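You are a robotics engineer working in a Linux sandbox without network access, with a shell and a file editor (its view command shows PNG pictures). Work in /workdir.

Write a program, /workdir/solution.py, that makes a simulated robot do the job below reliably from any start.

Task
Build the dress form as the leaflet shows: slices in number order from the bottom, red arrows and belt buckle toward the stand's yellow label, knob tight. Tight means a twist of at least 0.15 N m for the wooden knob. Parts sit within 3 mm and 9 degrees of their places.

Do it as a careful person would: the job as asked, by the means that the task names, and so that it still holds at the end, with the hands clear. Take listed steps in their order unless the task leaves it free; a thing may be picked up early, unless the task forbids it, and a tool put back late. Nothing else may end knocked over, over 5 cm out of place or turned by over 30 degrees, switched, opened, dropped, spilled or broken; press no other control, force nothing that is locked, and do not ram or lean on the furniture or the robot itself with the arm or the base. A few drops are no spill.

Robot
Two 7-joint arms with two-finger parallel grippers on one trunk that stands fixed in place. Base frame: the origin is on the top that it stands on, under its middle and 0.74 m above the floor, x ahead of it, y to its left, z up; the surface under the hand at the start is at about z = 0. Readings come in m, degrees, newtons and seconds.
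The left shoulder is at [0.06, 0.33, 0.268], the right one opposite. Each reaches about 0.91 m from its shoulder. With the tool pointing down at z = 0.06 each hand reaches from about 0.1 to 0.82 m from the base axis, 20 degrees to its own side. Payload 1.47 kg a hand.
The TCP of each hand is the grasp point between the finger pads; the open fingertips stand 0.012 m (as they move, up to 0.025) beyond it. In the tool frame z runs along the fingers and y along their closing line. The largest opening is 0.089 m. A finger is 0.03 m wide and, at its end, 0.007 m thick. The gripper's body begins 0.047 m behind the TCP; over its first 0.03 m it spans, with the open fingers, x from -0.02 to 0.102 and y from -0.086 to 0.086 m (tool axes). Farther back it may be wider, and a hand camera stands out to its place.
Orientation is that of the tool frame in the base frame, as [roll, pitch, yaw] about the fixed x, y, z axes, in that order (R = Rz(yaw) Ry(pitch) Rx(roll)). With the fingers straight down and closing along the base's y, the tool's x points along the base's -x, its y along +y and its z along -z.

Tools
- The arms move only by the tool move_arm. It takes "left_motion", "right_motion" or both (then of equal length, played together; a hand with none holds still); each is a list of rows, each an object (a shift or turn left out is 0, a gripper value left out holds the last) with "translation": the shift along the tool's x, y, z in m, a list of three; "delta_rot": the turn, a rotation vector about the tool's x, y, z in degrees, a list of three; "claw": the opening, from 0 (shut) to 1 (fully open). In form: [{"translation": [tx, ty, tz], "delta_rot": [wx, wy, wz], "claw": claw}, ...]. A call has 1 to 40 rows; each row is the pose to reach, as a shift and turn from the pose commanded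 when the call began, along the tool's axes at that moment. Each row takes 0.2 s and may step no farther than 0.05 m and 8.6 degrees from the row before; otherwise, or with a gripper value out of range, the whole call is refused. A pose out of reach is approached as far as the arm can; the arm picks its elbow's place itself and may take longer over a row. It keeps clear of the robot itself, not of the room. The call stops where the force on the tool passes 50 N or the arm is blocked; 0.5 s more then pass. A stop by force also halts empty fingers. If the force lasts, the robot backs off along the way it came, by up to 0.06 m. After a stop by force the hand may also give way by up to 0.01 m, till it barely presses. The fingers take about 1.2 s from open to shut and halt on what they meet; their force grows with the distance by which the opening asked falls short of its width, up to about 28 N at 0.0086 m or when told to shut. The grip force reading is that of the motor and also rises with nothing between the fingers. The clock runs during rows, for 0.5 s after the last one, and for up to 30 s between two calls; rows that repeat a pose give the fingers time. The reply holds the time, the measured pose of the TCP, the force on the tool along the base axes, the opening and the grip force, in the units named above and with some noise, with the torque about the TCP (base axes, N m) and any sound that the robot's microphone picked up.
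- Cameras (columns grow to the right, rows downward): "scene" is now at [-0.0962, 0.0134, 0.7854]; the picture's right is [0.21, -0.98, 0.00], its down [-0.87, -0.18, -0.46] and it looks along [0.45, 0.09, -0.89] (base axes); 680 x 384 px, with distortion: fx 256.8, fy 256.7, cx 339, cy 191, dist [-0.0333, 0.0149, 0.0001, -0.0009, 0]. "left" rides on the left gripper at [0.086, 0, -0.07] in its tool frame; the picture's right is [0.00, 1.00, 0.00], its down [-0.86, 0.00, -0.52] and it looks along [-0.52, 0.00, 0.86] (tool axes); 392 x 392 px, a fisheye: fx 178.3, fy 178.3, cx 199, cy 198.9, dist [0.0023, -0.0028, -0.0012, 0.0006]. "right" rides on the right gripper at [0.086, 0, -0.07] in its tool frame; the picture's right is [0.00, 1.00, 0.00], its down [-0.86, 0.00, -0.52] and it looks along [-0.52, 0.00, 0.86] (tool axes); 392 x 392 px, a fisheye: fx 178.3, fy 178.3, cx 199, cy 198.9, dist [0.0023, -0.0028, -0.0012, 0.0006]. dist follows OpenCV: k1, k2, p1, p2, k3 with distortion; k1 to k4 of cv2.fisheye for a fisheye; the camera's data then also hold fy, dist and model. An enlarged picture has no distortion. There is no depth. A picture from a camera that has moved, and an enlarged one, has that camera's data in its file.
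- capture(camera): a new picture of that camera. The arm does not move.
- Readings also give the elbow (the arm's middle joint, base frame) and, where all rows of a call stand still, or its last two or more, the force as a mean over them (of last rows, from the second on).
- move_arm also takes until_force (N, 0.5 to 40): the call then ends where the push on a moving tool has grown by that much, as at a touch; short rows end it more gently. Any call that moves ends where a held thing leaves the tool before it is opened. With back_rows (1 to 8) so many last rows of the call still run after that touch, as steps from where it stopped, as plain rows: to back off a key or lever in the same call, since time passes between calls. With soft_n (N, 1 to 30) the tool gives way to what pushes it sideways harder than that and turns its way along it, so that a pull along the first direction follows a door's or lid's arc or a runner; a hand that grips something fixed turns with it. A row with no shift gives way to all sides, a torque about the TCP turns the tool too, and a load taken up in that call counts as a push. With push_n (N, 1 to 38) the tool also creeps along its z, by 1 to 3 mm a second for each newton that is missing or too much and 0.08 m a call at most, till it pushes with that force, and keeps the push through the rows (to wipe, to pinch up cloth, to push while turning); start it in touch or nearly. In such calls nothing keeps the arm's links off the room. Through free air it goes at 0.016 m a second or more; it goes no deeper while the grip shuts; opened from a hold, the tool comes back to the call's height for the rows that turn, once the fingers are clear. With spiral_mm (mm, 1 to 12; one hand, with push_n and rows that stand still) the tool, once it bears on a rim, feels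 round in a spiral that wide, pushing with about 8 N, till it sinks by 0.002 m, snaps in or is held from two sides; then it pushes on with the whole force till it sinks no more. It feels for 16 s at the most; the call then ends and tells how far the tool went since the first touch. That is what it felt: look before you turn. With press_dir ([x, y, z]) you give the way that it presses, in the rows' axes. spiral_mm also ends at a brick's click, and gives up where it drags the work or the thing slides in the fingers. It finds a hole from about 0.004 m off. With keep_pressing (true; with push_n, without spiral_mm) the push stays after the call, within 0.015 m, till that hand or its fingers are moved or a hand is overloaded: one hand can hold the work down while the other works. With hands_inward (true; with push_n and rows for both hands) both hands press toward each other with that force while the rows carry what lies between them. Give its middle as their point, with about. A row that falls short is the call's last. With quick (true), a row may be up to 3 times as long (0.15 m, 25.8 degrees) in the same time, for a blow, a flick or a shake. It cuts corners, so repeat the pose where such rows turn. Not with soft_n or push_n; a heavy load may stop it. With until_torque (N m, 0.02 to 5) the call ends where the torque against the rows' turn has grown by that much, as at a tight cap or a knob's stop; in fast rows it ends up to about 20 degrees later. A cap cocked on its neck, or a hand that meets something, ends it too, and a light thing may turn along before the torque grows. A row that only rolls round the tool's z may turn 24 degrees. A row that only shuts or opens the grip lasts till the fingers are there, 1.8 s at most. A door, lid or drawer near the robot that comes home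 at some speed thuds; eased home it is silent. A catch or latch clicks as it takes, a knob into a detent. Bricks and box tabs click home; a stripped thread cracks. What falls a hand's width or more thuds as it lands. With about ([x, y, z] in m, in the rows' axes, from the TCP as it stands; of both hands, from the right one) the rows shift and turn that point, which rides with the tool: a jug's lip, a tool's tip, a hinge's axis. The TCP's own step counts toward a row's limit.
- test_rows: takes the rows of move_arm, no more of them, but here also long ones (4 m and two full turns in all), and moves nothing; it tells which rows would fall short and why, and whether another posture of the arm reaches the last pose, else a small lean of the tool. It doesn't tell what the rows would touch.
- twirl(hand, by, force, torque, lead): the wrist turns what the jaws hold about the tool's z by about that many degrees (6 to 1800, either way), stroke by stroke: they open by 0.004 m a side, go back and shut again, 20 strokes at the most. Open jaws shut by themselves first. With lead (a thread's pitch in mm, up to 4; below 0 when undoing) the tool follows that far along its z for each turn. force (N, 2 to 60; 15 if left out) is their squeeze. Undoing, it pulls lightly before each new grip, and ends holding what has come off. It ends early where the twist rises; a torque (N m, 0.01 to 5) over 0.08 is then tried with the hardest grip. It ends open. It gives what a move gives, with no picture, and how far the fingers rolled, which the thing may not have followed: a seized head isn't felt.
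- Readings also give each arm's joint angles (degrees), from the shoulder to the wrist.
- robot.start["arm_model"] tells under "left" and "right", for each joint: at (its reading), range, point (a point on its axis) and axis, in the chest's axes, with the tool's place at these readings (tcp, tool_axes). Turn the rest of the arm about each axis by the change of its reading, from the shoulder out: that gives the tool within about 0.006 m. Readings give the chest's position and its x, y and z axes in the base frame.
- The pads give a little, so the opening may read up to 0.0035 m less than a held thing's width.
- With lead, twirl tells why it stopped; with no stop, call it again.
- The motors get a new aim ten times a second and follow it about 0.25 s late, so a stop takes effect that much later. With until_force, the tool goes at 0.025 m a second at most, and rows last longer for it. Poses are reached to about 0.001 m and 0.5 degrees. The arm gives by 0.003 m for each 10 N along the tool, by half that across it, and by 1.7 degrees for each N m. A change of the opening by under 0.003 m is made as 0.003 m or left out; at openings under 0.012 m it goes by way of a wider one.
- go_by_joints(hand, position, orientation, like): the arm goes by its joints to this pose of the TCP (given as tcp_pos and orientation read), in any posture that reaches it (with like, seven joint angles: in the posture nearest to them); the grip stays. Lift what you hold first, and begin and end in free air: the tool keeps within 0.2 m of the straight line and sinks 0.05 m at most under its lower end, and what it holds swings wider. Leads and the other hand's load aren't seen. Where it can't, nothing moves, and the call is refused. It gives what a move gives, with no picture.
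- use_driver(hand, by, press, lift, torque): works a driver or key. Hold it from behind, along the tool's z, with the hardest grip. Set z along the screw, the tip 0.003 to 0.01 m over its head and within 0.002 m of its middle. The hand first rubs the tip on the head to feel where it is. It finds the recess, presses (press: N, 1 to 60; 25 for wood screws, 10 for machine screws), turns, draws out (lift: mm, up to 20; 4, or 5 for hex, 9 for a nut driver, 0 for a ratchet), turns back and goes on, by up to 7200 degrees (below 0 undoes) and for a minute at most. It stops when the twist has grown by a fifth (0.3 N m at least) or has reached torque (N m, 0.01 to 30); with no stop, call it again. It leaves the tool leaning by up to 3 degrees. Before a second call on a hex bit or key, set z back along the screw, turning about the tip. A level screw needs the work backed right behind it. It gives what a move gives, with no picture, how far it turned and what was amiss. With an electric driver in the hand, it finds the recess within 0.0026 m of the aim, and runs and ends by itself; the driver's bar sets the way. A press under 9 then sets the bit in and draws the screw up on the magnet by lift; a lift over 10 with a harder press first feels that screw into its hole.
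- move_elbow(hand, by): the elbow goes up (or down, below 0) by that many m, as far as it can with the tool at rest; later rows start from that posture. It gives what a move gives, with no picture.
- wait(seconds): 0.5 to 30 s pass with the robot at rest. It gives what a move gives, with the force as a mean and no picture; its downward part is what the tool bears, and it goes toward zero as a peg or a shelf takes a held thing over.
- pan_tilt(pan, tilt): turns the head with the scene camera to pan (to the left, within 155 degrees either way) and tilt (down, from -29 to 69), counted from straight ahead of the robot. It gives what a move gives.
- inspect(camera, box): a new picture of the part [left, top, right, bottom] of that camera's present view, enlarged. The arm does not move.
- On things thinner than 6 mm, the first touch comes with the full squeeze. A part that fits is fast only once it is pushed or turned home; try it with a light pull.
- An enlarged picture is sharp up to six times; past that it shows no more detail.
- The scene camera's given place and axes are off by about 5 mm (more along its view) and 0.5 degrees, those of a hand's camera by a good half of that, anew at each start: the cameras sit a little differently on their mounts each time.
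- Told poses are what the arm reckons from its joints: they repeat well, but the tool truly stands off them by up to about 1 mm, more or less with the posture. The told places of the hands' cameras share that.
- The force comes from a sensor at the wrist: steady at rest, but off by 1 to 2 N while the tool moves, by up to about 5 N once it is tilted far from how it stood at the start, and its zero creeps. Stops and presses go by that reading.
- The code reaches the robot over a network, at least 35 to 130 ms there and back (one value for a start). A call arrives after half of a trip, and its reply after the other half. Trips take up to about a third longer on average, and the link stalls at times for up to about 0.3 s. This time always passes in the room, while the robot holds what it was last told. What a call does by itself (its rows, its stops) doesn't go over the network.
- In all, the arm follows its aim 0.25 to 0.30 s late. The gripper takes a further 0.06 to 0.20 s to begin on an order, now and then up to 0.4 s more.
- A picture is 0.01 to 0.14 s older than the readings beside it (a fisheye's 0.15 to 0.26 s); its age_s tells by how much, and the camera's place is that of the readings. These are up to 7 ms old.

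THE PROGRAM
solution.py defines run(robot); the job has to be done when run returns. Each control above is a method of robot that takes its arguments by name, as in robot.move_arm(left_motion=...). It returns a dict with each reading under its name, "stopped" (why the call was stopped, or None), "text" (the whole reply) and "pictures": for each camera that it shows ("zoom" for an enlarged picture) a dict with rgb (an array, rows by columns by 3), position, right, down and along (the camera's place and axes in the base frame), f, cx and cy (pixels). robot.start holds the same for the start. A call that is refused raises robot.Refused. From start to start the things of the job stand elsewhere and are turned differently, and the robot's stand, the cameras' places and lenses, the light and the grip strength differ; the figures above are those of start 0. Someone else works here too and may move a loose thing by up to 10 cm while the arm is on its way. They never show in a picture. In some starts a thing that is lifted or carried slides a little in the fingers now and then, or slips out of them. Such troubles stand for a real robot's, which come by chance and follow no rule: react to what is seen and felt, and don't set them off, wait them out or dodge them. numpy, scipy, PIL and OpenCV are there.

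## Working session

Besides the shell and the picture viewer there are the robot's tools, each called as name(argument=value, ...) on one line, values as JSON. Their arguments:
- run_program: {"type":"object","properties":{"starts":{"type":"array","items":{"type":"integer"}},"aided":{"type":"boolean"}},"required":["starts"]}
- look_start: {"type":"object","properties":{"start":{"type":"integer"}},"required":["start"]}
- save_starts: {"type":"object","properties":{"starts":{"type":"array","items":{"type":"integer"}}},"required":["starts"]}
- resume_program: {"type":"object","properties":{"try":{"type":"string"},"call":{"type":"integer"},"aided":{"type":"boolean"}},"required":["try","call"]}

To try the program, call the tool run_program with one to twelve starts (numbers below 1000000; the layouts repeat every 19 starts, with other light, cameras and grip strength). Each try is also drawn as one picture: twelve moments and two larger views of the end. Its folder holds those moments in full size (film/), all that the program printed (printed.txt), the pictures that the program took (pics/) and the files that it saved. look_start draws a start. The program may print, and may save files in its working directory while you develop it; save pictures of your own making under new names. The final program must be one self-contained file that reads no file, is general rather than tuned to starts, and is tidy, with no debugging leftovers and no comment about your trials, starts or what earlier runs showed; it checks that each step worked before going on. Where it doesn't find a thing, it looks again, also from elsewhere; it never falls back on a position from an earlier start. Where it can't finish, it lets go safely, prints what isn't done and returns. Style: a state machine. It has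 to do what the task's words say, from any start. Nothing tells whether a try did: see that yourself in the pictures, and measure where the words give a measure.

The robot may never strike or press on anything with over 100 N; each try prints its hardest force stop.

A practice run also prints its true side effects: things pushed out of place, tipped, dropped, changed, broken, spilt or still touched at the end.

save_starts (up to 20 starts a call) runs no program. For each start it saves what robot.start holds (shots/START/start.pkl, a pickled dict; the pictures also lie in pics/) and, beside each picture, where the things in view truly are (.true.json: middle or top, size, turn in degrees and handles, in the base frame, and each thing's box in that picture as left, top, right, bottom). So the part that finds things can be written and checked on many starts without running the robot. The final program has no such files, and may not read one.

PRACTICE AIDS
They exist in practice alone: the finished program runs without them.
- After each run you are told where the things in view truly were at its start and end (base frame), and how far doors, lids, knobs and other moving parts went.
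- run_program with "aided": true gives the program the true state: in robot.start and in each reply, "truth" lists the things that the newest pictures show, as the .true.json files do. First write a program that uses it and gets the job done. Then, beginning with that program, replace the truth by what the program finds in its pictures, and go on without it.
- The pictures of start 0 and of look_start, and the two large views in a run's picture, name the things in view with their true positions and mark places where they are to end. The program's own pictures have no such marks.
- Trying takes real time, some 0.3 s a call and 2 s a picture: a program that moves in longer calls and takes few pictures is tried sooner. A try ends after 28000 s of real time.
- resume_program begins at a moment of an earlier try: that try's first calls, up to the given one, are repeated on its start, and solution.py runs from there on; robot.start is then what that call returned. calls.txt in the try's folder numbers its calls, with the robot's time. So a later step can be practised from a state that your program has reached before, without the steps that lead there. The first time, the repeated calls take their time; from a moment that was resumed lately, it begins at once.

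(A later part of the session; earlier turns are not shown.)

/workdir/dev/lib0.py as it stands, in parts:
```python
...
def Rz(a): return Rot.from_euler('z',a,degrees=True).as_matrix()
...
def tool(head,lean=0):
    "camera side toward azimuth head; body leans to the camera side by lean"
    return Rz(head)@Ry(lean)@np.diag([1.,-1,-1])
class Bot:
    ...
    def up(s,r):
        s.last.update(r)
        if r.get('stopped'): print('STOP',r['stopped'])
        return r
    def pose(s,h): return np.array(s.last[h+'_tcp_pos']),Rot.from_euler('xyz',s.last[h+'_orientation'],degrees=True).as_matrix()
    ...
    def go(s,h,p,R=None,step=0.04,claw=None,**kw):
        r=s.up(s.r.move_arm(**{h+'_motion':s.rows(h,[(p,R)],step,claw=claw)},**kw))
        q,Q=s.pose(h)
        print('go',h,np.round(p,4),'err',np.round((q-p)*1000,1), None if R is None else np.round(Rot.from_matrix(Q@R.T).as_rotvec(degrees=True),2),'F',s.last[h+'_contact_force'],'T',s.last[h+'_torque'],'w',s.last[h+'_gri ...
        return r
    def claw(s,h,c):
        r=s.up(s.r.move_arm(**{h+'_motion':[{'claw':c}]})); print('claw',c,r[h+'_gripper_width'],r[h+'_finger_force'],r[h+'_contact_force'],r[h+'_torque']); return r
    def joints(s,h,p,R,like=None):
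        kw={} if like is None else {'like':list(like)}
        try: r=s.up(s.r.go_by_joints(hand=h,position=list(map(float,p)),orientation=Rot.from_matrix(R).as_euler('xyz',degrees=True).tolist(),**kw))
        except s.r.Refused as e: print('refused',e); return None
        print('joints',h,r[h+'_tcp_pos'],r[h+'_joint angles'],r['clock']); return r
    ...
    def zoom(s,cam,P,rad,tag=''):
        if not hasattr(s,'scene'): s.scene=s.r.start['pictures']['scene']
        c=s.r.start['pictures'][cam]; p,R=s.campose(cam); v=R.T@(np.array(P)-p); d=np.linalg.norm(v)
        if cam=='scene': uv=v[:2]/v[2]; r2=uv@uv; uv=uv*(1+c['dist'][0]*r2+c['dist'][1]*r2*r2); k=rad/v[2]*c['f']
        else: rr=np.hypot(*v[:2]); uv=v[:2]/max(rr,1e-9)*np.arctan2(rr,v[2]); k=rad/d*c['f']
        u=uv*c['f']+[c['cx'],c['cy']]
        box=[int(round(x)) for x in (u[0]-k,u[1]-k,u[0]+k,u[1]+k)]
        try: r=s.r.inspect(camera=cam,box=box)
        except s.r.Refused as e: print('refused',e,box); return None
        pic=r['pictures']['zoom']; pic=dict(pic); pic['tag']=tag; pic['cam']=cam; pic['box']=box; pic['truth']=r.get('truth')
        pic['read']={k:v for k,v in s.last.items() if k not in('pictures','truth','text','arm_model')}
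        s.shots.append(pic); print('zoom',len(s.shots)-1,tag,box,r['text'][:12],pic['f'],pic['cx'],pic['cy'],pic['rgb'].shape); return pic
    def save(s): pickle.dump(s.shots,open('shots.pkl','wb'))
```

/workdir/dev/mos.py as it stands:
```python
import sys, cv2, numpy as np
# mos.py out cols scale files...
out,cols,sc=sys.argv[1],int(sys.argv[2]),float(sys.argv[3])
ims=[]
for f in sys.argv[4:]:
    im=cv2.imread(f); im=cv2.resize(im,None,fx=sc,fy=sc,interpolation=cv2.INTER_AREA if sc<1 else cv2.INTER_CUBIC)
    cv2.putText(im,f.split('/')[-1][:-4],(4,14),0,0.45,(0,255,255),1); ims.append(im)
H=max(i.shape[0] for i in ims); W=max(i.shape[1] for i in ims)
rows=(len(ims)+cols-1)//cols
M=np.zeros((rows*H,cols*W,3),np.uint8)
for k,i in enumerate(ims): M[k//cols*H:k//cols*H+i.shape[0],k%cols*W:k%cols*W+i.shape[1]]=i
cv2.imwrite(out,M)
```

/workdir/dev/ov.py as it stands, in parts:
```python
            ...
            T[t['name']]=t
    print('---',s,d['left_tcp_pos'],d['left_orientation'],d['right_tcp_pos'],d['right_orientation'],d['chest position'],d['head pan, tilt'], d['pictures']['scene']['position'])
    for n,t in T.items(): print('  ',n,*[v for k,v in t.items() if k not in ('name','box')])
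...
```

View /workdir/view/a.png

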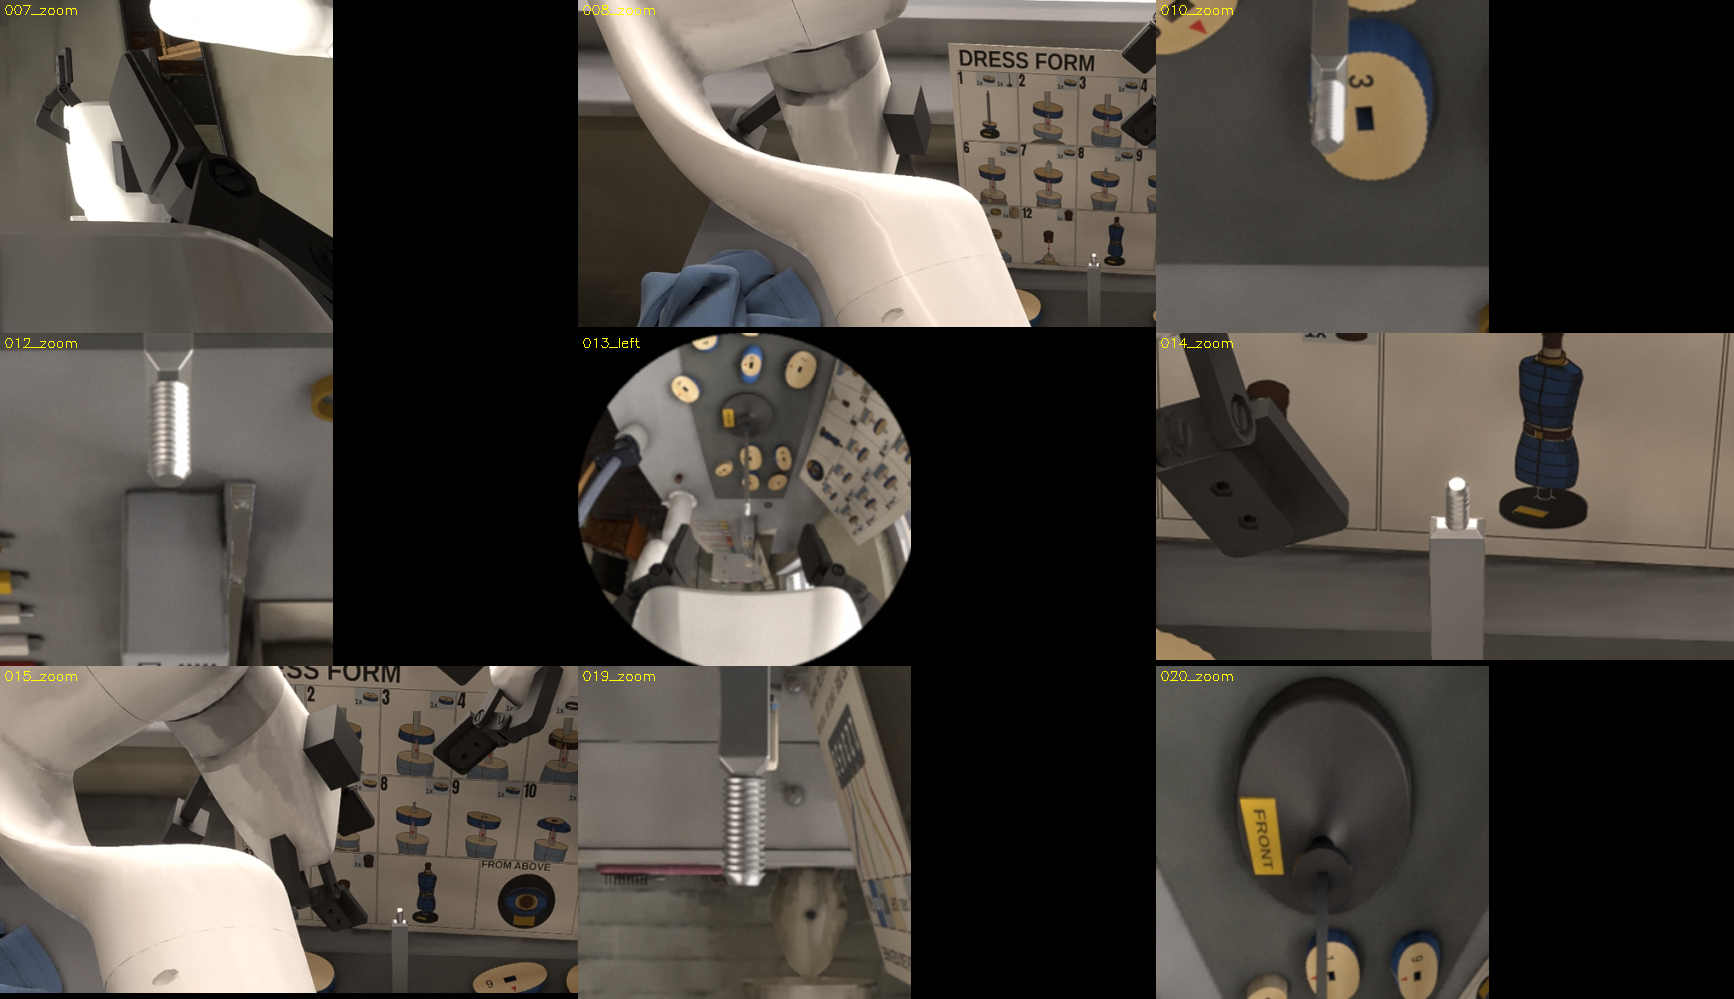

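```bash
cd /workdir; cat > dev/e2.py <<'E'
def run(robot):
    b=Bot(robot)
    b.go('left',[0.36,0.40,0.42],tool(180))
    C=robot.start['pictures']['scene']['position']
    P=np.array([0.36,-0.02,0.45]); c=P+[0,-0.09,0]
    y=c-C; y/=np.linalg.norm(y); z=np.array([0,1.,0]); z-=y*(z@y); z/=np.linalg.norm(z)
    b.go('right',[0.38,-0.15,0.45],tool(180))
    for sg in (1,-1):
        R=np.array([np.cross(sg*y,z),sg*y,z]).T
        if b.joints('right',P,R,like=[20,0,0,90,-60,70,0]) is None: continue
        b.zoom('scene',P-0.085*z,0.11,'profile')
        if sg==1:
            b.claw('right',0.62); b.zoom('scene',P-0.02*z,0.05,'fing');
            b.claw('right',0.28); b.zoom('scene',P-0.02*z,0.05,'fing');
            b.claw('right',1); b.zoom('scene',P-0.02*z,0.05,'fing');
            b.go('right',P,R@Rz(90))
            b.zoom('scene',P-0.085*z,0.11,'front')
            for c in (1,0.8,0.62,0.44,0.28,0):
                b.claw('right',c); b.zoom('scene',P-0.02*z,0.08,'fing')
            b.claw('right',1)
            break
    b.save()
E
cat dev/lib0.py dev/e2.py > solution.py
```

```text
(no output)
```

run_program(starts=[14])

```text
start 14: the program ran to its end; ended at 24 s after 25 calls; force stops 0; side effects: none; picture: runs/005_start14/film.png
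truly, at the start (base frame, m): dress form stand middle [0.336, 0.02, 0.138], turned -90.0 degrees; hem slice middle [0.348, -0.105, 0.015], turned -81.0 degrees; thigh slice middle [0.443, 0.145, 0.015], turned -104.0 degrees; hip slice middle [0.349, -0.21, 0.015], turned -85.0 degrees; high hip slice middle [0.258, 0.22, 0.015], turned 101.0 degrees; waist slice middle [0.266, -0.148, 0.015], turned 42.0 degrees; rib slice middle [0.208, 0.106, 0.015], turned -58.0 degrees; low bust slice middle [0.437, -0.209, 0.015], turned -104.0 degrees; high bust slice middle [0.342, 0.25, 0.015], turned -85.0 degrees; chest slice middle [0.439, -0.105, 0.015], turned -72.0 degrees; shoulder slice middle [0.346, 0.145, 0.015], turned -97.0 degrees; miniature belt middle [0.432, 0.29, 0.012], turned -99.0 degrees; neck block middle [0.315, 0.367, 0.016], turned 77.0 degrees; miniature choker middle [0.426, -0.378, 0.005], turned -147.0 degrees; wooden knob middle [0.098, -0.188, 0.016], turned -13.0 degrees; dress form board middle [0.346, 0.02, 0.003], turned -90.0 degrees
truly, at the end (base frame, m): dress form stand middle [0.336, 0.02, 0.138], turned -90.0 degrees; hem slice middle [0.348, -0.105, 0.015], turned -81.0 degrees; thigh slice middle [0.443, 0.145, 0.015], turned -104.0 degrees; hip slice middle [0.349, -0.21, 0.015], turned -85.0 degrees; high hip slice middle [0.258, 0.22, 0.015], turned 101.0 degrees; waist slice middle [0.266, -0.148, 0.015], turned 42.0 degrees; rib slice middle [0.208, 0.106, 0.015], turned -58.0 degrees; low bust slice middle [0.437, -0.209, 0.015], turned -104.0 degrees; high bust slice middle [0.342, 0.25, 0.015], turned -85.0 degrees; chest slice middle [0.439, -0.105, 0.015], turned -72.0 degrees; shoulder slice middle [0.346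, 0.145, 0.015], turned -97.0 degrees; miniature belt middle [0.432, 0.29, 0.012], turned -99.0 degrees; neck block middle [0.315, 0.367, 0.016], turned 77.0 degrees; miniature choker middle [0.426, -0.378, 0.005], turned -147.0 degrees; wooden knob middle [0.098, -0.188, 0.016], turned -13.0 degrees; blue denim shorts middle [0.381, 0.556, 0.033], its own corners (two of the hem, then the upper outer ends) [[0.454, 0.617, 0.001], [0.337, 0.602, 0.001], [0.33, 0.536, 0.003], [0.503, 0.491, 0.006]], the middle of its top edge [0.341, 0.46, 0.001], 24% lying open
go left [0.36 0.4  0.42] err [ 0.4 -0.2 -0.1] [-0.1 -0.2  0.1] F [0.1, 0.0, -0.2] T [0.0, 0.01, -0.01] w 0.0888 0.1 q [71.3, -54.6, -39.7, 109.2, -34.6, 113.5, -149.7]
go right [ 0.38 -0.15  0.45] err [-0.7 -0.1  0.6] [ 0.2 -0.2 -0.1] F [-0.2, 0.3, -0.1] T [-0.04, -0.04, 0.0] w 0.0888 0.1 q [45.8, -17.5, -12.5, 97.4, -3.7, 99.5, -146.7]
joints right [0.3601, -0.0201, 0.4501] [93.4, -64.0, -43.5, 152.6, 37.7, 6.1, -40.8] 5.7
refused -1 is not a number from 0 to 384 [346, -1, 469, 122]
claw 0.62 0.0547 0.0 [0.6, -0.1, 0.8] [-0.09, 0.04, 0.09]
zoom 0 fing [344, 32, 399, 87] 6.83 times;  1877.3 115.0 1098.6 (385, 680, 3)
claw 0.28 0.0248 0.0 [0.8, -0.3, 0.7] [-0.07, 0.04, 0.12]
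zoom 1 fing [344, 32, 399, 87] 6.83 times;  1877.3 115.0 1098.6 (385, 680, 3)
claw 1 0.0888 0.0 [0.6, 0.0, 0.9] [-0.12, 0.05, 0.07]
zoom 2 fing [344, 32, 399, 87] 6.83 times;  1877.3 115.0 1098.6 (385, 680, 3)
go right [ 0.36 -0.02  0.45] err [ 0.  -0.3  0. ] [-0.34 -0.06  0.33] F [0.6, 0.0, 0.7] T [-0.08, 0.04, 0.07] w 0.0888 0.0 q [80.3, -53.5, -35.1, 148.1, 67.3, 18.7, 28.0]
refused -1 is not a number from 0 to 384 [346, -1, 469, 122]
claw 1 0.0888 0.0 [0.8, 0.0, 0.5] [-0.06, 0.04, 0.1]
zoom 3 fing [328, 16, 415, 103] 4.32 times;  1186.0 197.1 765.8 (385, 680, 3)
claw 0.8 0.0708 0.0 [0.8, 0.0, 0.6] [-0.06, 0.04, 0.1]
zoom 4 fing [328, 16, 415, 103] 4.32 times;  1186.0 197.1 765.8 (385, 680, 3)
claw 0.62 0.0547 0.1 [0.8, 0.2, 0.7] [-0.08, 0.04, 0.1]
zoom 5 fing [328, 16, 415, 103] 4.32 times;  1186.0 197.1 765.8 (385, 680, 3)
claw 0.44 0.0389 0.0 [0.8, 0.1, 0.7] [-0.08, 0.05, 0.1]
zoom 6 fing [328, 16, 415, 103] 4.32 times;  1186.0 197.1 765.8 (385, 680, 3)
claw 0.28 0.0248 0.1 [0.9, 0.0, 0.7] [-0.09, 0.05, 0.12]
zoom 7 fing [328, 16, 415, 103] 4.32 times;  1186.0 197.1 765.8 (385, 680, 3)
claw 0 0.0 22.4 [0.6, 0.2, 0.8] [-0.1, 0.04, 0.08]
zoom 8 fing [328, 16, 415, 103] 4.32 times;  1186.0 197.1 765.8 (385, 680, 3)
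claw 1 0.0888 0.0 [0.8, 0.1, 0.9] [-0.11, 0.05, 0.1]
```

```bash
cd /workdir; sed -i 's|box=\[int(round(x)) for x in (u\[0\]-k,u\[1\]-k,u\[0\]+k,u\[1\]+k)\]|H,W=c["rgb"].shape[:2]; box=[int(np.clip(round(x),0,m)) for x,m in zip((u[0]-k,u[1]-k,u[0]+k,u[1]+k),(W,H,W,H))]|' dev/lib0.py
cat > dev/e3.py <<'E'
def run(robot):
    b=Bot(robot); T=b.truth
    b.go('left',[0.36,0.40,0.42],tool(180))
    C=robot.start['pictures']['scene']['position']
    P=np.array([0.36,-0.02,0.42]); c=P+[0,-0.09,0]
    y=c-C; y/=np.linalg.norm(y); z=np.array([0,1.,0]); z-=y*(z@y); z/=np.linalg.norm(z)
    b.go('right',[0.38,-0.15,0.45],tool(180)); q0=b.last['right_joint angles']
    R=np.array([np.cross(y,z),y,z]).T
    b.joints('right',P,R,like=[20,0,0,90,-60,70,0])
    b.zoom('scene',P-0.095*z,0.12,'profile')
    b.go('right',P,R@Rz(90))
    b.zoom('scene',P-0.095*z,0.12,'front')
    b.joints('right',[0.38,-0.2,0.40],tool(180),like=q0)
    for h,names in (('right',['low bust slice','chest slice','hem slice','hip slice','waist slice','miniature choker','wooden knob']),('left',['miniature belt','neck block','high bust slice','thigh slice','shoulder slice','high hip slice','rib slice'])):
        for k,n in enumerate(names):
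            c=np.array(T[n]['centre']); R=tool(-90 if h=='right' else 90)
            if n=='wooden knob': R=tool(-150)
            p=c+[0,0,0.085]+R[:,0]*-0.01
            if k==0:
                b.joints(h,[p[0],p[1],0.35],R,like=[45,-17,-12,97,-3,99,-60] if h=='right' else [70,-50,-40,110,-30,110,-60])
            b.go(h,p,R)
            b.zoom(h,c+[0,0,0.009],0.052 if 'slice' in n else 0.04,n)
        b.go(h,[0.3,-0.3 if h=='right' else 0.3,0.2])
    b.save()
E
cat dev/lib0.py dev/e3.py > solution.py
```

```text
(no output)
```

run_program(starts=[14], aided=true)

```text
start 14: the program ran to its end; ended at 53 s after 39 calls; force stops 0; side effects: none; picture: runs/006_start14/film.png
truly, at the start (base frame, m): dress form stand middle [0.336, 0.02, 0.138], turned -90.0 degrees; hem slice middle [0.348, -0.105, 0.015], turned -81.0 degrees; thigh slice middle [0.443, 0.145, 0.015], turned -104.0 degrees; hip slice middle [0.349, -0.21, 0.015], turned -85.0 degrees; high hip slice middle [0.258, 0.22, 0.015], turned 101.0 degrees; waist slice middle [0.266, -0.148, 0.015], turned 42.0 degrees; rib slice middle [0.208, 0.106, 0.015], turned -58.0 degrees; low bust slice middle [0.437, -0.209, 0.015], turned -104.0 degrees; high bust slice middle [0.342, 0.25, 0.015], turned -85.0 degrees; chest slice middle [0.439, -0.105, 0.015], turned -72.0 degrees; shoulder slice middle [0.346, 0.145, 0.015], turned -97.0 degrees; miniature belt middle [0.432, 0.29, 0.012], turned -99.0 degrees; neck block middle [0.315, 0.367, 0.016], turned 77.0 degrees; miniature choker middle [0.426, -0.378, 0.005], turned -147.0 degrees; wooden knob middle [0.098, -0.188, 0.016], turned -13.0 degrees; dress form board middle [0.346, 0.02, 0.003], turned -90.0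 degrees
truly, at the end (base frame, m): dress form stand middle [0.336, 0.02, 0.138], turned -90.0 degrees; hem slice middle [0.348, -0.105, 0.015], turned -81.0 degrees; thigh slice middle [0.443, 0.145, 0.015], turned -104.0 degrees; hip slice middle [0.349, -0.21, 0.015], turned -85.0 degrees; high hip slice middle [0.258, 0.22, 0.015], turned 101.0 degrees; waist slice middle [0.266, -0.148, 0.015], turned 42.0 degrees; rib slice middle [0.208, 0.106, 0.015], turned -58.0 degrees; low bust slice middle [0.437, -0.209, 0.015], turned -104.0 degrees; high bust slice middle [0.342, 0.25, 0.015], turned -85.0 degrees; chest slice middle [0.439, -0.105, 0.015], turned -72.0 degrees; shoulder slice middle [0.346, 0.145, 0.015], turned -97.0 degrees; miniature belt middle [0.432, 0.29, 0.012], turned -99.0 degrees; neck block middle [0.315, 0.367, 0.016], turned 77.0 degrees; miniature choker middle [0.426, -0.378, 0.005], turned -147.0 degrees; wooden knob middle [0.098, -0.188, 0.016], turned -13.0 degrees; blue denim shorts middle [0.381, 0.556, 0.033], its own corners (two of the hem, then the upper outer ends) [[0.454, 0.617, 0.001], [0.337, 0.602, 0.001], [0.33, 0.536, 0.003], [0.503, 0.491, 0.006]], the middle of its top edge [0.341, 0.46, 0.001], 24% lying open
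30] 4.27 times;  760.7 193.5 253.4 (392, 392, 3)
go right [ 0.1067 -0.183   0.101 ] err [124.6 -73.6  -4.8] [-0.  -0.  23.8] F [0.2, -0.2, 0.2] T [0.03, 0.03, 0.0] w 0.0888 0.1 q [154.3, 86.7, -119.8, 175.6, 60.0, 88.9, 104.4]
zoom 8 wooden knob [302, 148, 369, 214] 2.66 times;  474.4 -310.2 271.0 (392, 392, 3)
go right [ 0.3 -0.3  0.2] err [ 0.9 -0.6  1.4] None F [-0.1, -0.1, 0.1] T [0.01, -0.02, 0.0] w 0.0888 0.0 q [127.5, 70.1, -135.0, 155.6, 41.7, 88.1, 90.7]
joints left [0.4322, 0.2802, 0.3506] [81.5, 71.5, -131.4, 110.3, 53.9, 118.6, 44.7] 39.6
go left [0.432 0.28  0.097] err [ 1.1  0.3 -1. ] [-0.2  0.   0. ] F [0.0, 0.1, -0.2] T [-0.01, -0.01, 0.0] w 0.0888 0.1 q [92.8, 93.0, -103.7, 139.2, 81.7, 101.3, 43.1]
zoom 9 miniature belt [154, 144, 241, 232] 4.25 times;  758.6 202.9 246.4 (392, 392, 3)
go left [0.315 0.357 0.101] err [-0.8 -0.4  0.2] [ 0.2 -0.4 -0.1] F [-0.2, 0.0, -0.2] T [0.02, -0.02, 0.0] w 0.0888 0.0 q [100.5, 95.9, -109.7, 161.6, 73.2, 101.5, 28.1]
zoom 10 neck block [156, 144, 243, 230] 4.28 times;  762.6 193.5 251.2 (392, 392, 3)
go left [0.342 0.24  0.1  ] err [ 0.4 -0.4 -0.4] [-0.1  0.4 -0. ] F [-0.2, -0.2, -0.3] T [0.03, -0.02, 0.0] w 0.0888 0.1 q [125.7, 64.3, -107.9, 155.6, 63.2, 74.1, 59.9]
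zoom 11 high bust slice [143, 131, 256, 244] 3.18 times;  567.4 194.1 237.6 (392, 392, 3)
go left [0.443 0.135 0.1  ] err [ 0.5  0.2 -0.4] [-0.1 -0.   0. ] F [0.0, 0.0, -0.2] T [-0.01, 0.0, 0.0] w 0.0888 0.1 q [108.5, 60.8, -92.5, 129.9, 65.5, 73.6, 71.6]
zoom 12 thigh slice [142, 131, 255, 244] 3.18 times;  567.4 197.5 237.6 (392, 392, 3)
go left [0.346 0.135 0.1  ] err [-0.9  0.1  0.4] [ 0.2 -0.4  0.1] F [-0.3, -0.3, -0.5] T [0.04, -0.02, -0.01] w 0.0888 0.0 q [132.2, 64.7, -102.0, 146.6, 66.0, 74.9, 76.1]
zoom 13 shoulder slice [143, 131, 256, 244] 3.18 times;  567.4 194.1 237.6 (392, 392, 3)
go left [0.258 0.21  0.1  ] err [-0.2  0.1  0.6] [-0.2 -0.   0. ] F [-0.1, 0.0, -0.3] T [0.01, -0.01, 0.0] w 0.0888 0.1 q [153.2, 74.0, -116.4, 167.6, 61.2, 79.9, 74.4]
zoom 14 high hip slice [143, 131, 255, 243] 3.21 times;  572.3 195.8 239.7 (392, 392, 3)
go left [0.208 0.096 0.1  ] err [ 0.7 -0.5 -0.7] [0.1 0.2 0.1] F [-0.1, -0.1, -0.2] T [0.02, -0.01, 0.0] w 0.0888 0.0 q [165.1, 77.9, -108.4, 158.2, 68.4, 85.6, 95.8]
zoom 15 rib slice [142, 131, 255, 244] 3.18 times;  567.4 197.5 237.6 (392, 392, 3)
go left [0.3 0.3 0.2] err [0.6 0.5 0.2] None F [0.1, -0.3, -0.5] T [0.05, 0.02, -0.01] w 0.0888 0.0 q [135.9, 63.7, -139.0, 156.7, 36.2, 82.0, 61.2]
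```

```bash
cd /workdir; cat > dev/prof.py <<'E'
import pickle, numpy as np, cv2
from scipy.spatial.transform import Rotation as Rot
def rect(pic,O,U,V,ur,vr,res):
    u=np.arange(ur[0],ur[1],res); v=np.arange(vr[0],vr[1],res)
    P=O+u[None,:,None]*U+v[:,None,None]*V-pic['position']
    z=P@pic['along']; x=P@pic['right']/z*pic['f']+pic['cx']; y=P@pic['down']/z*pic['f']+pic['cy']
    im=cv2.remap(pic['rgb'],x.astype('f4'),y.astype('f4'),cv2.INTER_CUBIC)[:,:,::-1].copy()
    im=(255*(im/255.)**0.65).astype('u1')
    return im
def grid(im,ur,vr,res,g):
    o=im.copy()
    for u in np.arange(np.ceil(ur[0]/g)*g,ur[1],g):
        x=int(round((u-ur[0])/res)); cv2.line(o,(x,0),(x,im.shape[0]),(0,255,0),1); cv2.putText(im,'%d'%round(u*1000),(x,10),0,0.35,(0,0,255))
    for v in np.arange(np.ceil(vr[0]/g)*g,vr[1],g):
        y=int(round((v-vr[0])/res)); cv2.line(o,(0,y),(im.shape[1],y),(0,255,0),1); cv2.putText(im,'%d'%round(v*1000),(0,y),0,0.35,(0,0,255))
    return cv2.addWeighted(im,0.75,o,0.25,0)
if __name__=='__main__':
    S=pickle.load(open('runs/006_start14/shots.pkl','rb')); out=[]
    for k,ax in ((0,0),(1,1)):
        p=S[k]; O=np.array(p['read']['right_tcp_pos']); R=Rot.from_euler('xyz',p['read']['right_orientation'],degrees=True).as_matrix()
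        ur,vr=(-0.27,0.04),(-0.11,0.12)
        out.append(grid(rect(p,O,R[:,2],R[:,ax],ur,vr,0.0004),ur,vr,0.0004,0.02))
    S=pickle.load(open('runs/005_start14/shots.pkl','rb')); o2=[]
    for k,ax in ((0,0),(3,1),(5,1),(7,1)):
        p=S[k]; O=np.array(p['read']['right_tcp_pos']); R=Rot.from_euler('xyz',p['read']['right_orientation'],degrees=True).as_matrix()
        ur,vr=(-0.065,0.032),(-0.07,0.07)
        if k==0: O=O+R[:,1]*(-0.033)
        else: O=O+R[:,0]*0.015*np.sign((p['position']-O)@R[:,0])
        o2.append(grid(rect(p,O,R[:,2],R[:,ax],ur,vr,0.00025),ur,vr,0.00025,0.01))
    a=np.hstack(out); b=np.hstack(o2); W=min(a.shape[1],b.shape[1])
    cv2.imwrite('view/a.png',np.vstack([a[:,:W],b[:,:W]]))
E
python3 dev/prof.py; python3 dev/mos.py view/b.png 4 1 $(ls runs/006_start14/pics/*zoom.png | tail -14)
```

```text
(no output)
```

View /workdir/view/a.png

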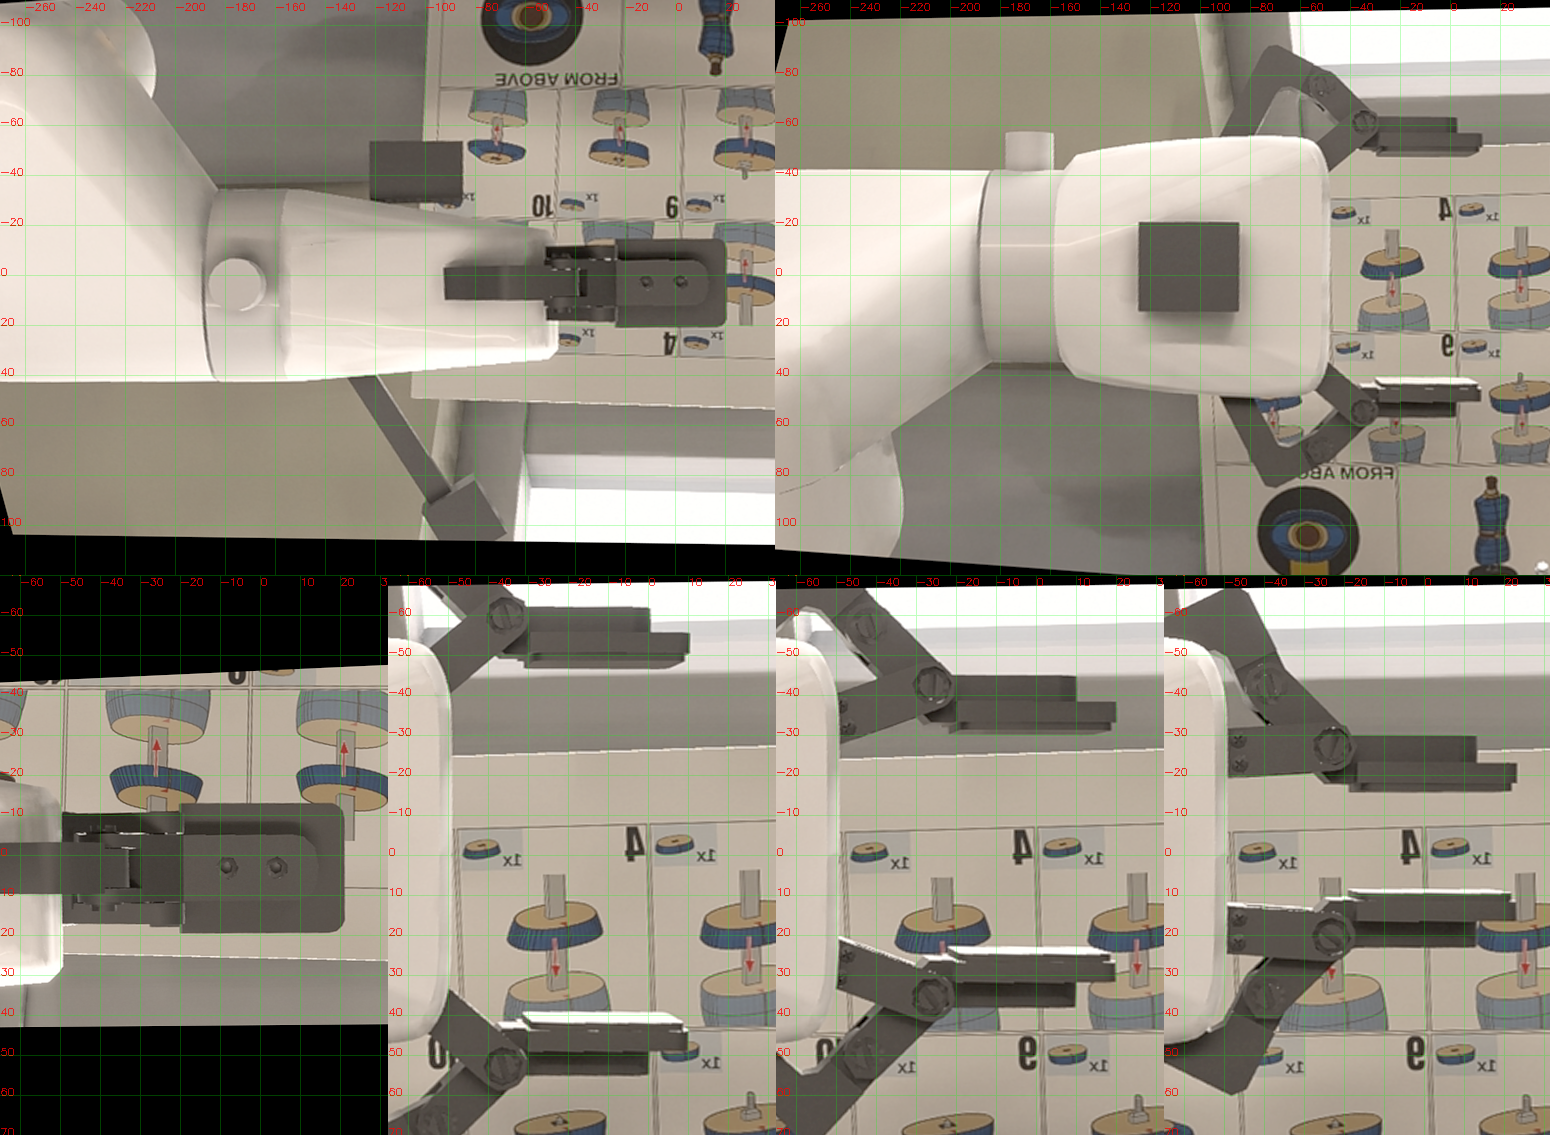

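View /workdir/view/b.png

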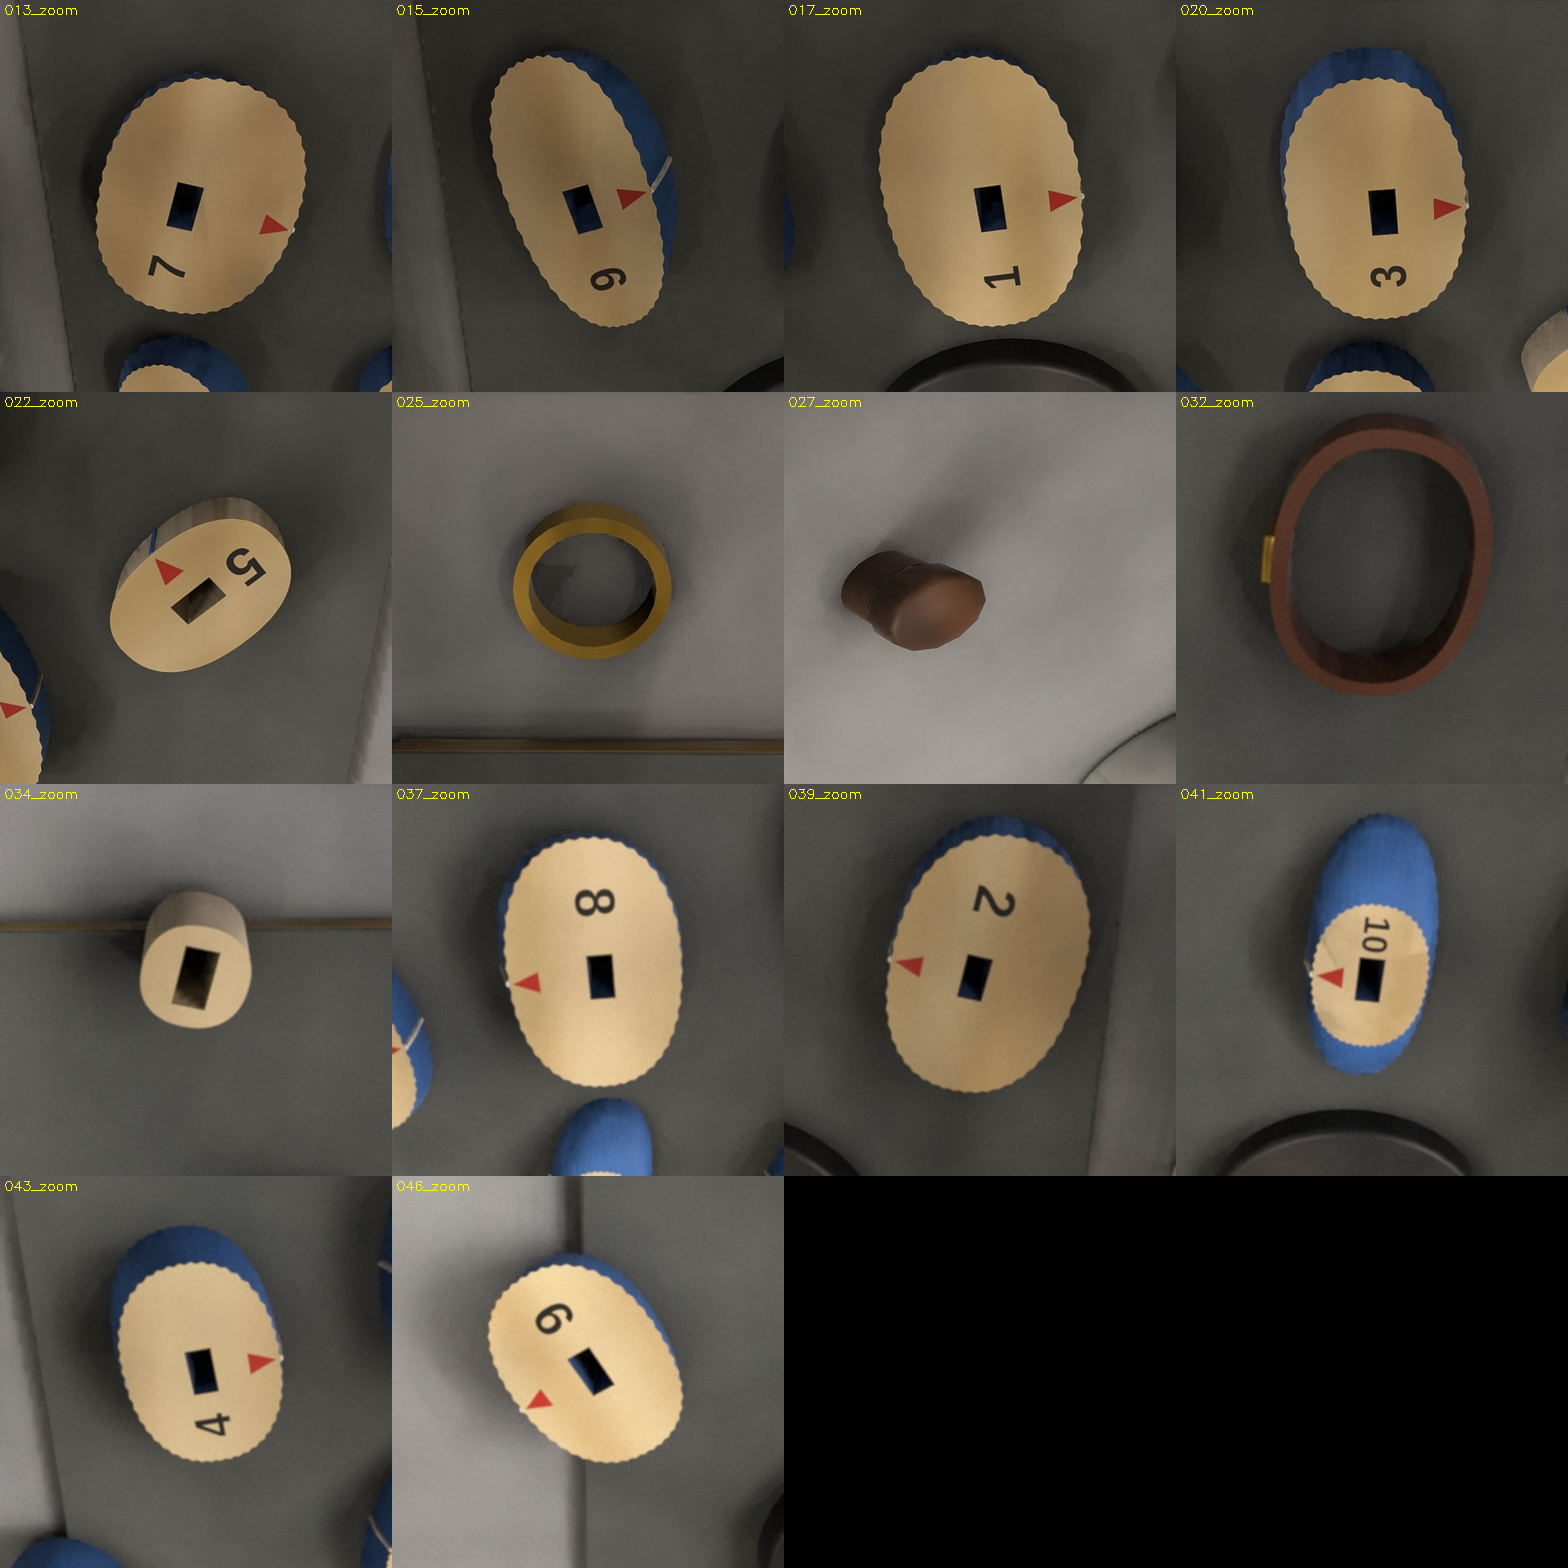

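```bash
cd /workdir; cat > dev/m1.py <<'E'
import pickle, numpy as np, cv2, sys
sys.path.insert(0,'dev')
from prof import rect,grid
S=pickle.load(open('runs/006_start14/shots.pkl','rb'))
import json
T={t['name']:t for t in json.load(open('shots/14/pics/000_scene.true.json'))['things']}
out=[]
for p in S[2:]:
    t=T[p['tag']]; a=np.radians(t['yaw']); U=np.array([np.cos(a),np.sin(a),0]); V=-np.array([-np.sin(a),np.cos(a),0])
    O=np.array(t['centre']); O[2]=t['foot_top_z'][1]; res=0.00025
    ur,vr=(-0.05,0.05),(-0.036,0.036)
    im=rect(p,O,U,V,ur,vr,res)
    if 'slice' in p['tag'] or 'neck' in p['tag']:
        f=im.astype(float); m=((f[...,2]-f[...,0])>25).astype('u1')
        n,l,st,c=cv2.connectedComponentsWithStats(m); k=1+st[1:,4].argmax(); m=(l==k).astype('u1')
        cs,h=cv2.findContours(m,cv2.RETR_CCOMP,cv2.CHAIN_APPROX_NONE)
        cs=sorted(cs,key=cv2.contourArea,reverse=True)
        x,y,w,hh=cv2.boundingRect(cs[0]); r=cv2.minAreaRect(cs[1])
        print(p['tag'],'top',w*.25,hh*.25,'c',(x+w/2)*.25-50,(y+hh/2)*.25-36,'slot',np.round(np.array(r[0])*.25-[50,36],1),np.round(np.array(r[1])*.25,1),round(r[2],1))
    out.append(grid(im,ur,vr,res,0.01))
out+= [out[0]*0]*2
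cv2.imwrite('view/a.png',np.vstack([np.hstack(out[i:i+4]) for i in range(0,16,4)]))
E
python3 dev/m1.py
```

```text
low bust slice top 78.0 58.75 c -2.0 2.125 slot [-2.  -1.9] [15.   7.7] -0.0
chest slice top 91.25 41.75 c -2.375 -1.625 slot [-2.4 -1.9] [15.2  8.2] 0.0
hem slice top 89.0 57.75 c -3.5 1.875 slot [-3.5  3.8] [15.  8.] 0.0
hip slice top 79.0 52.5 c -3.25 2.0 slot [-3.1  3.9] [14.8  7.8] 0.0
waist slice top 60.0 42.75 c 0.0 -1.625 slot [ 0.7 -2.5] [ 6.5 14.1] 83.7
neck block top 34.0 48.75 c 7.25 11.625 slot [ 4.5 -1. ] [9.5 6.5] -0.0
high bust slice top 79.25 50.5 c -1.875 -2.0 slot [-2.  -3.9] [13.5  7.2] 0.0
thigh slice top 82.75 55.25 c -1.625 -0.125 slot [-1.8  2.8] [14.   7.5] 0.0
shoulder slice top 45.0 33.5 c -1.75 1.0 slot [-1.8  0.9] [14.   7.2] -0.0
high hip slice top 63.75 45.5 c 1.625 1.75 slot [1.8 1.5] [14.   7.5] 0.0
rib slice top 66.5 47.25 c -1.5 -0.125 slot [-1.8 -1.1] [14.   7.2] 0.0
```

View /workdir/view/a.png

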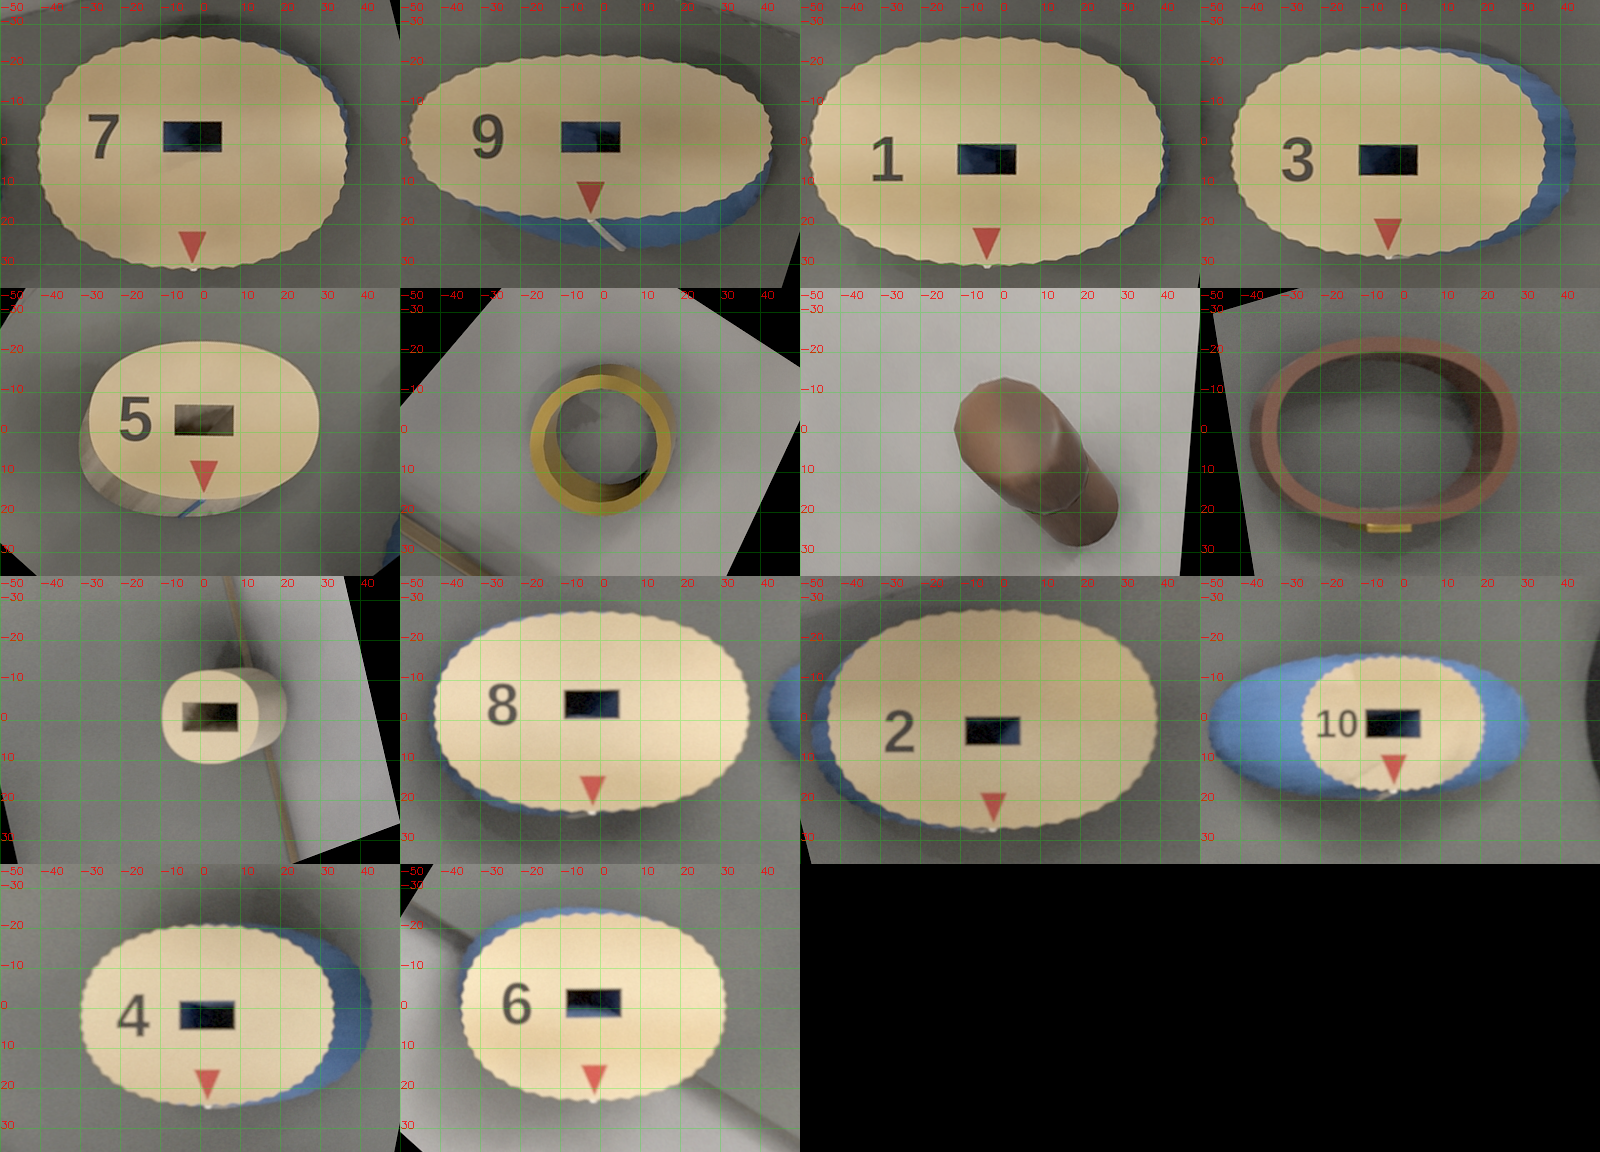

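```bash
cd /workdir; cat > dev/e4.py <<'E'
def tip(w): return np.interp(w,[0,0.025,0.04,0.055,0.07,0.089],[0.024,0.0245,0.0235,0.0215,0.018,0.012])
def run(robot):
    b=Bot(robot); T=b.truth; h='right'
    S=np.array([0.336,0.02,0.269])
    b.go('left',[0.36,0.40,0.42],tool(180))
    t=T['hem slice']; c=np.array(t['centre']); yaw=t['yaw']; th=35
    u=Rz(yaw)@[1,0,0]; v=Rz(yaw)@[0,1,0]; R=tool(yaw,th)
    low=R@[0.015,0,tip(0.057)]
    p=np.array([c[0],c[1],0.007])+u*0.009-low
    b.go(h,[0.38,-0.17,0.38],tool(180))
    b.go(h,[p[0],p[1],0.33],R)
    b.go(h,p+[0,0,0.05],R,claw=0.82)
    b.go(h,p,R,step=0.02)
    b.go(h,p,R)
    b.claw(h,0)
    P,Q=b.pose(h); slot=Q.T@(c-v*0.002+[0,0,-0.009]-P); Rin=Q.T@Rz(yaw)
    b.zoom(h,c,0.04,'held')
    b.go(h,p+[0,0,0.03],step=0.01)
    b.go(h,[p[0],p[1],0.32])
    R2=Rz(-90)@Rin.T
    def at(z,dx=0,dy=0): return np.array([S[0]+dx,S[1]+dy,z])-R2@slot
    b.go(h,at(0.29),R2)
    b.go(h,at(0.274),R2)
    b.zoom(h,S,0.04,'held over post')
    b.zoom('scene',S+[0,-0.03,0.03],0.08,'held over post')
    b.go(h,at(0.235,0,0),R2,step=0.005,until_force=6)
    b.go(h,at(0.235),R2,step=0.005,until_force=6)
    for dx,dy in ((0.001,0),(0.002,0),(0,0),(-0.001,0),(-0.002,0),(0,0),(0,0.001),(0,0.002),(0,0),(0,-0.001),(0,-0.002),(0,0)):
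        b.go(h,at(0.235,dx,dy),R2)
    r=b.up(robot.capture(camera='scene')); print([t for t in r['truth'] if 'stand' in t['name'] or 'hem' in t['name']])
    r=b.go(h,at(0.15),R2,step=0.015,soft_n=2); print(r['clock'])
    r=b.go(h,at(0.07),R2,step=0.015,soft_n=2); print(r['clock'])
    b.zoom('scene',S+[0,-0.03,-0.1],0.13,'low')
    P,Q=b.pose(h)
    r=b.go(h,P-[0,0,0.03],None,step=0.005,until_force=6); print(r['clock'], 'slice bottom',b.pose(h)[0]+b.pose(h)[1]@slot)
    b.claw(h,0.85)
    P,Q=b.pose(h)
    b.go(h,P-Q[:,2]*0.05)
    r=b.up(robot.capture(camera='scene')); print([t for t in r['truth'] if 'stand' in t['name'] or 'hem' in t['name']])
    b.save()
E
cat dev/lib0.py dev/e4.py > solution.py
```

```text
(no output)
```

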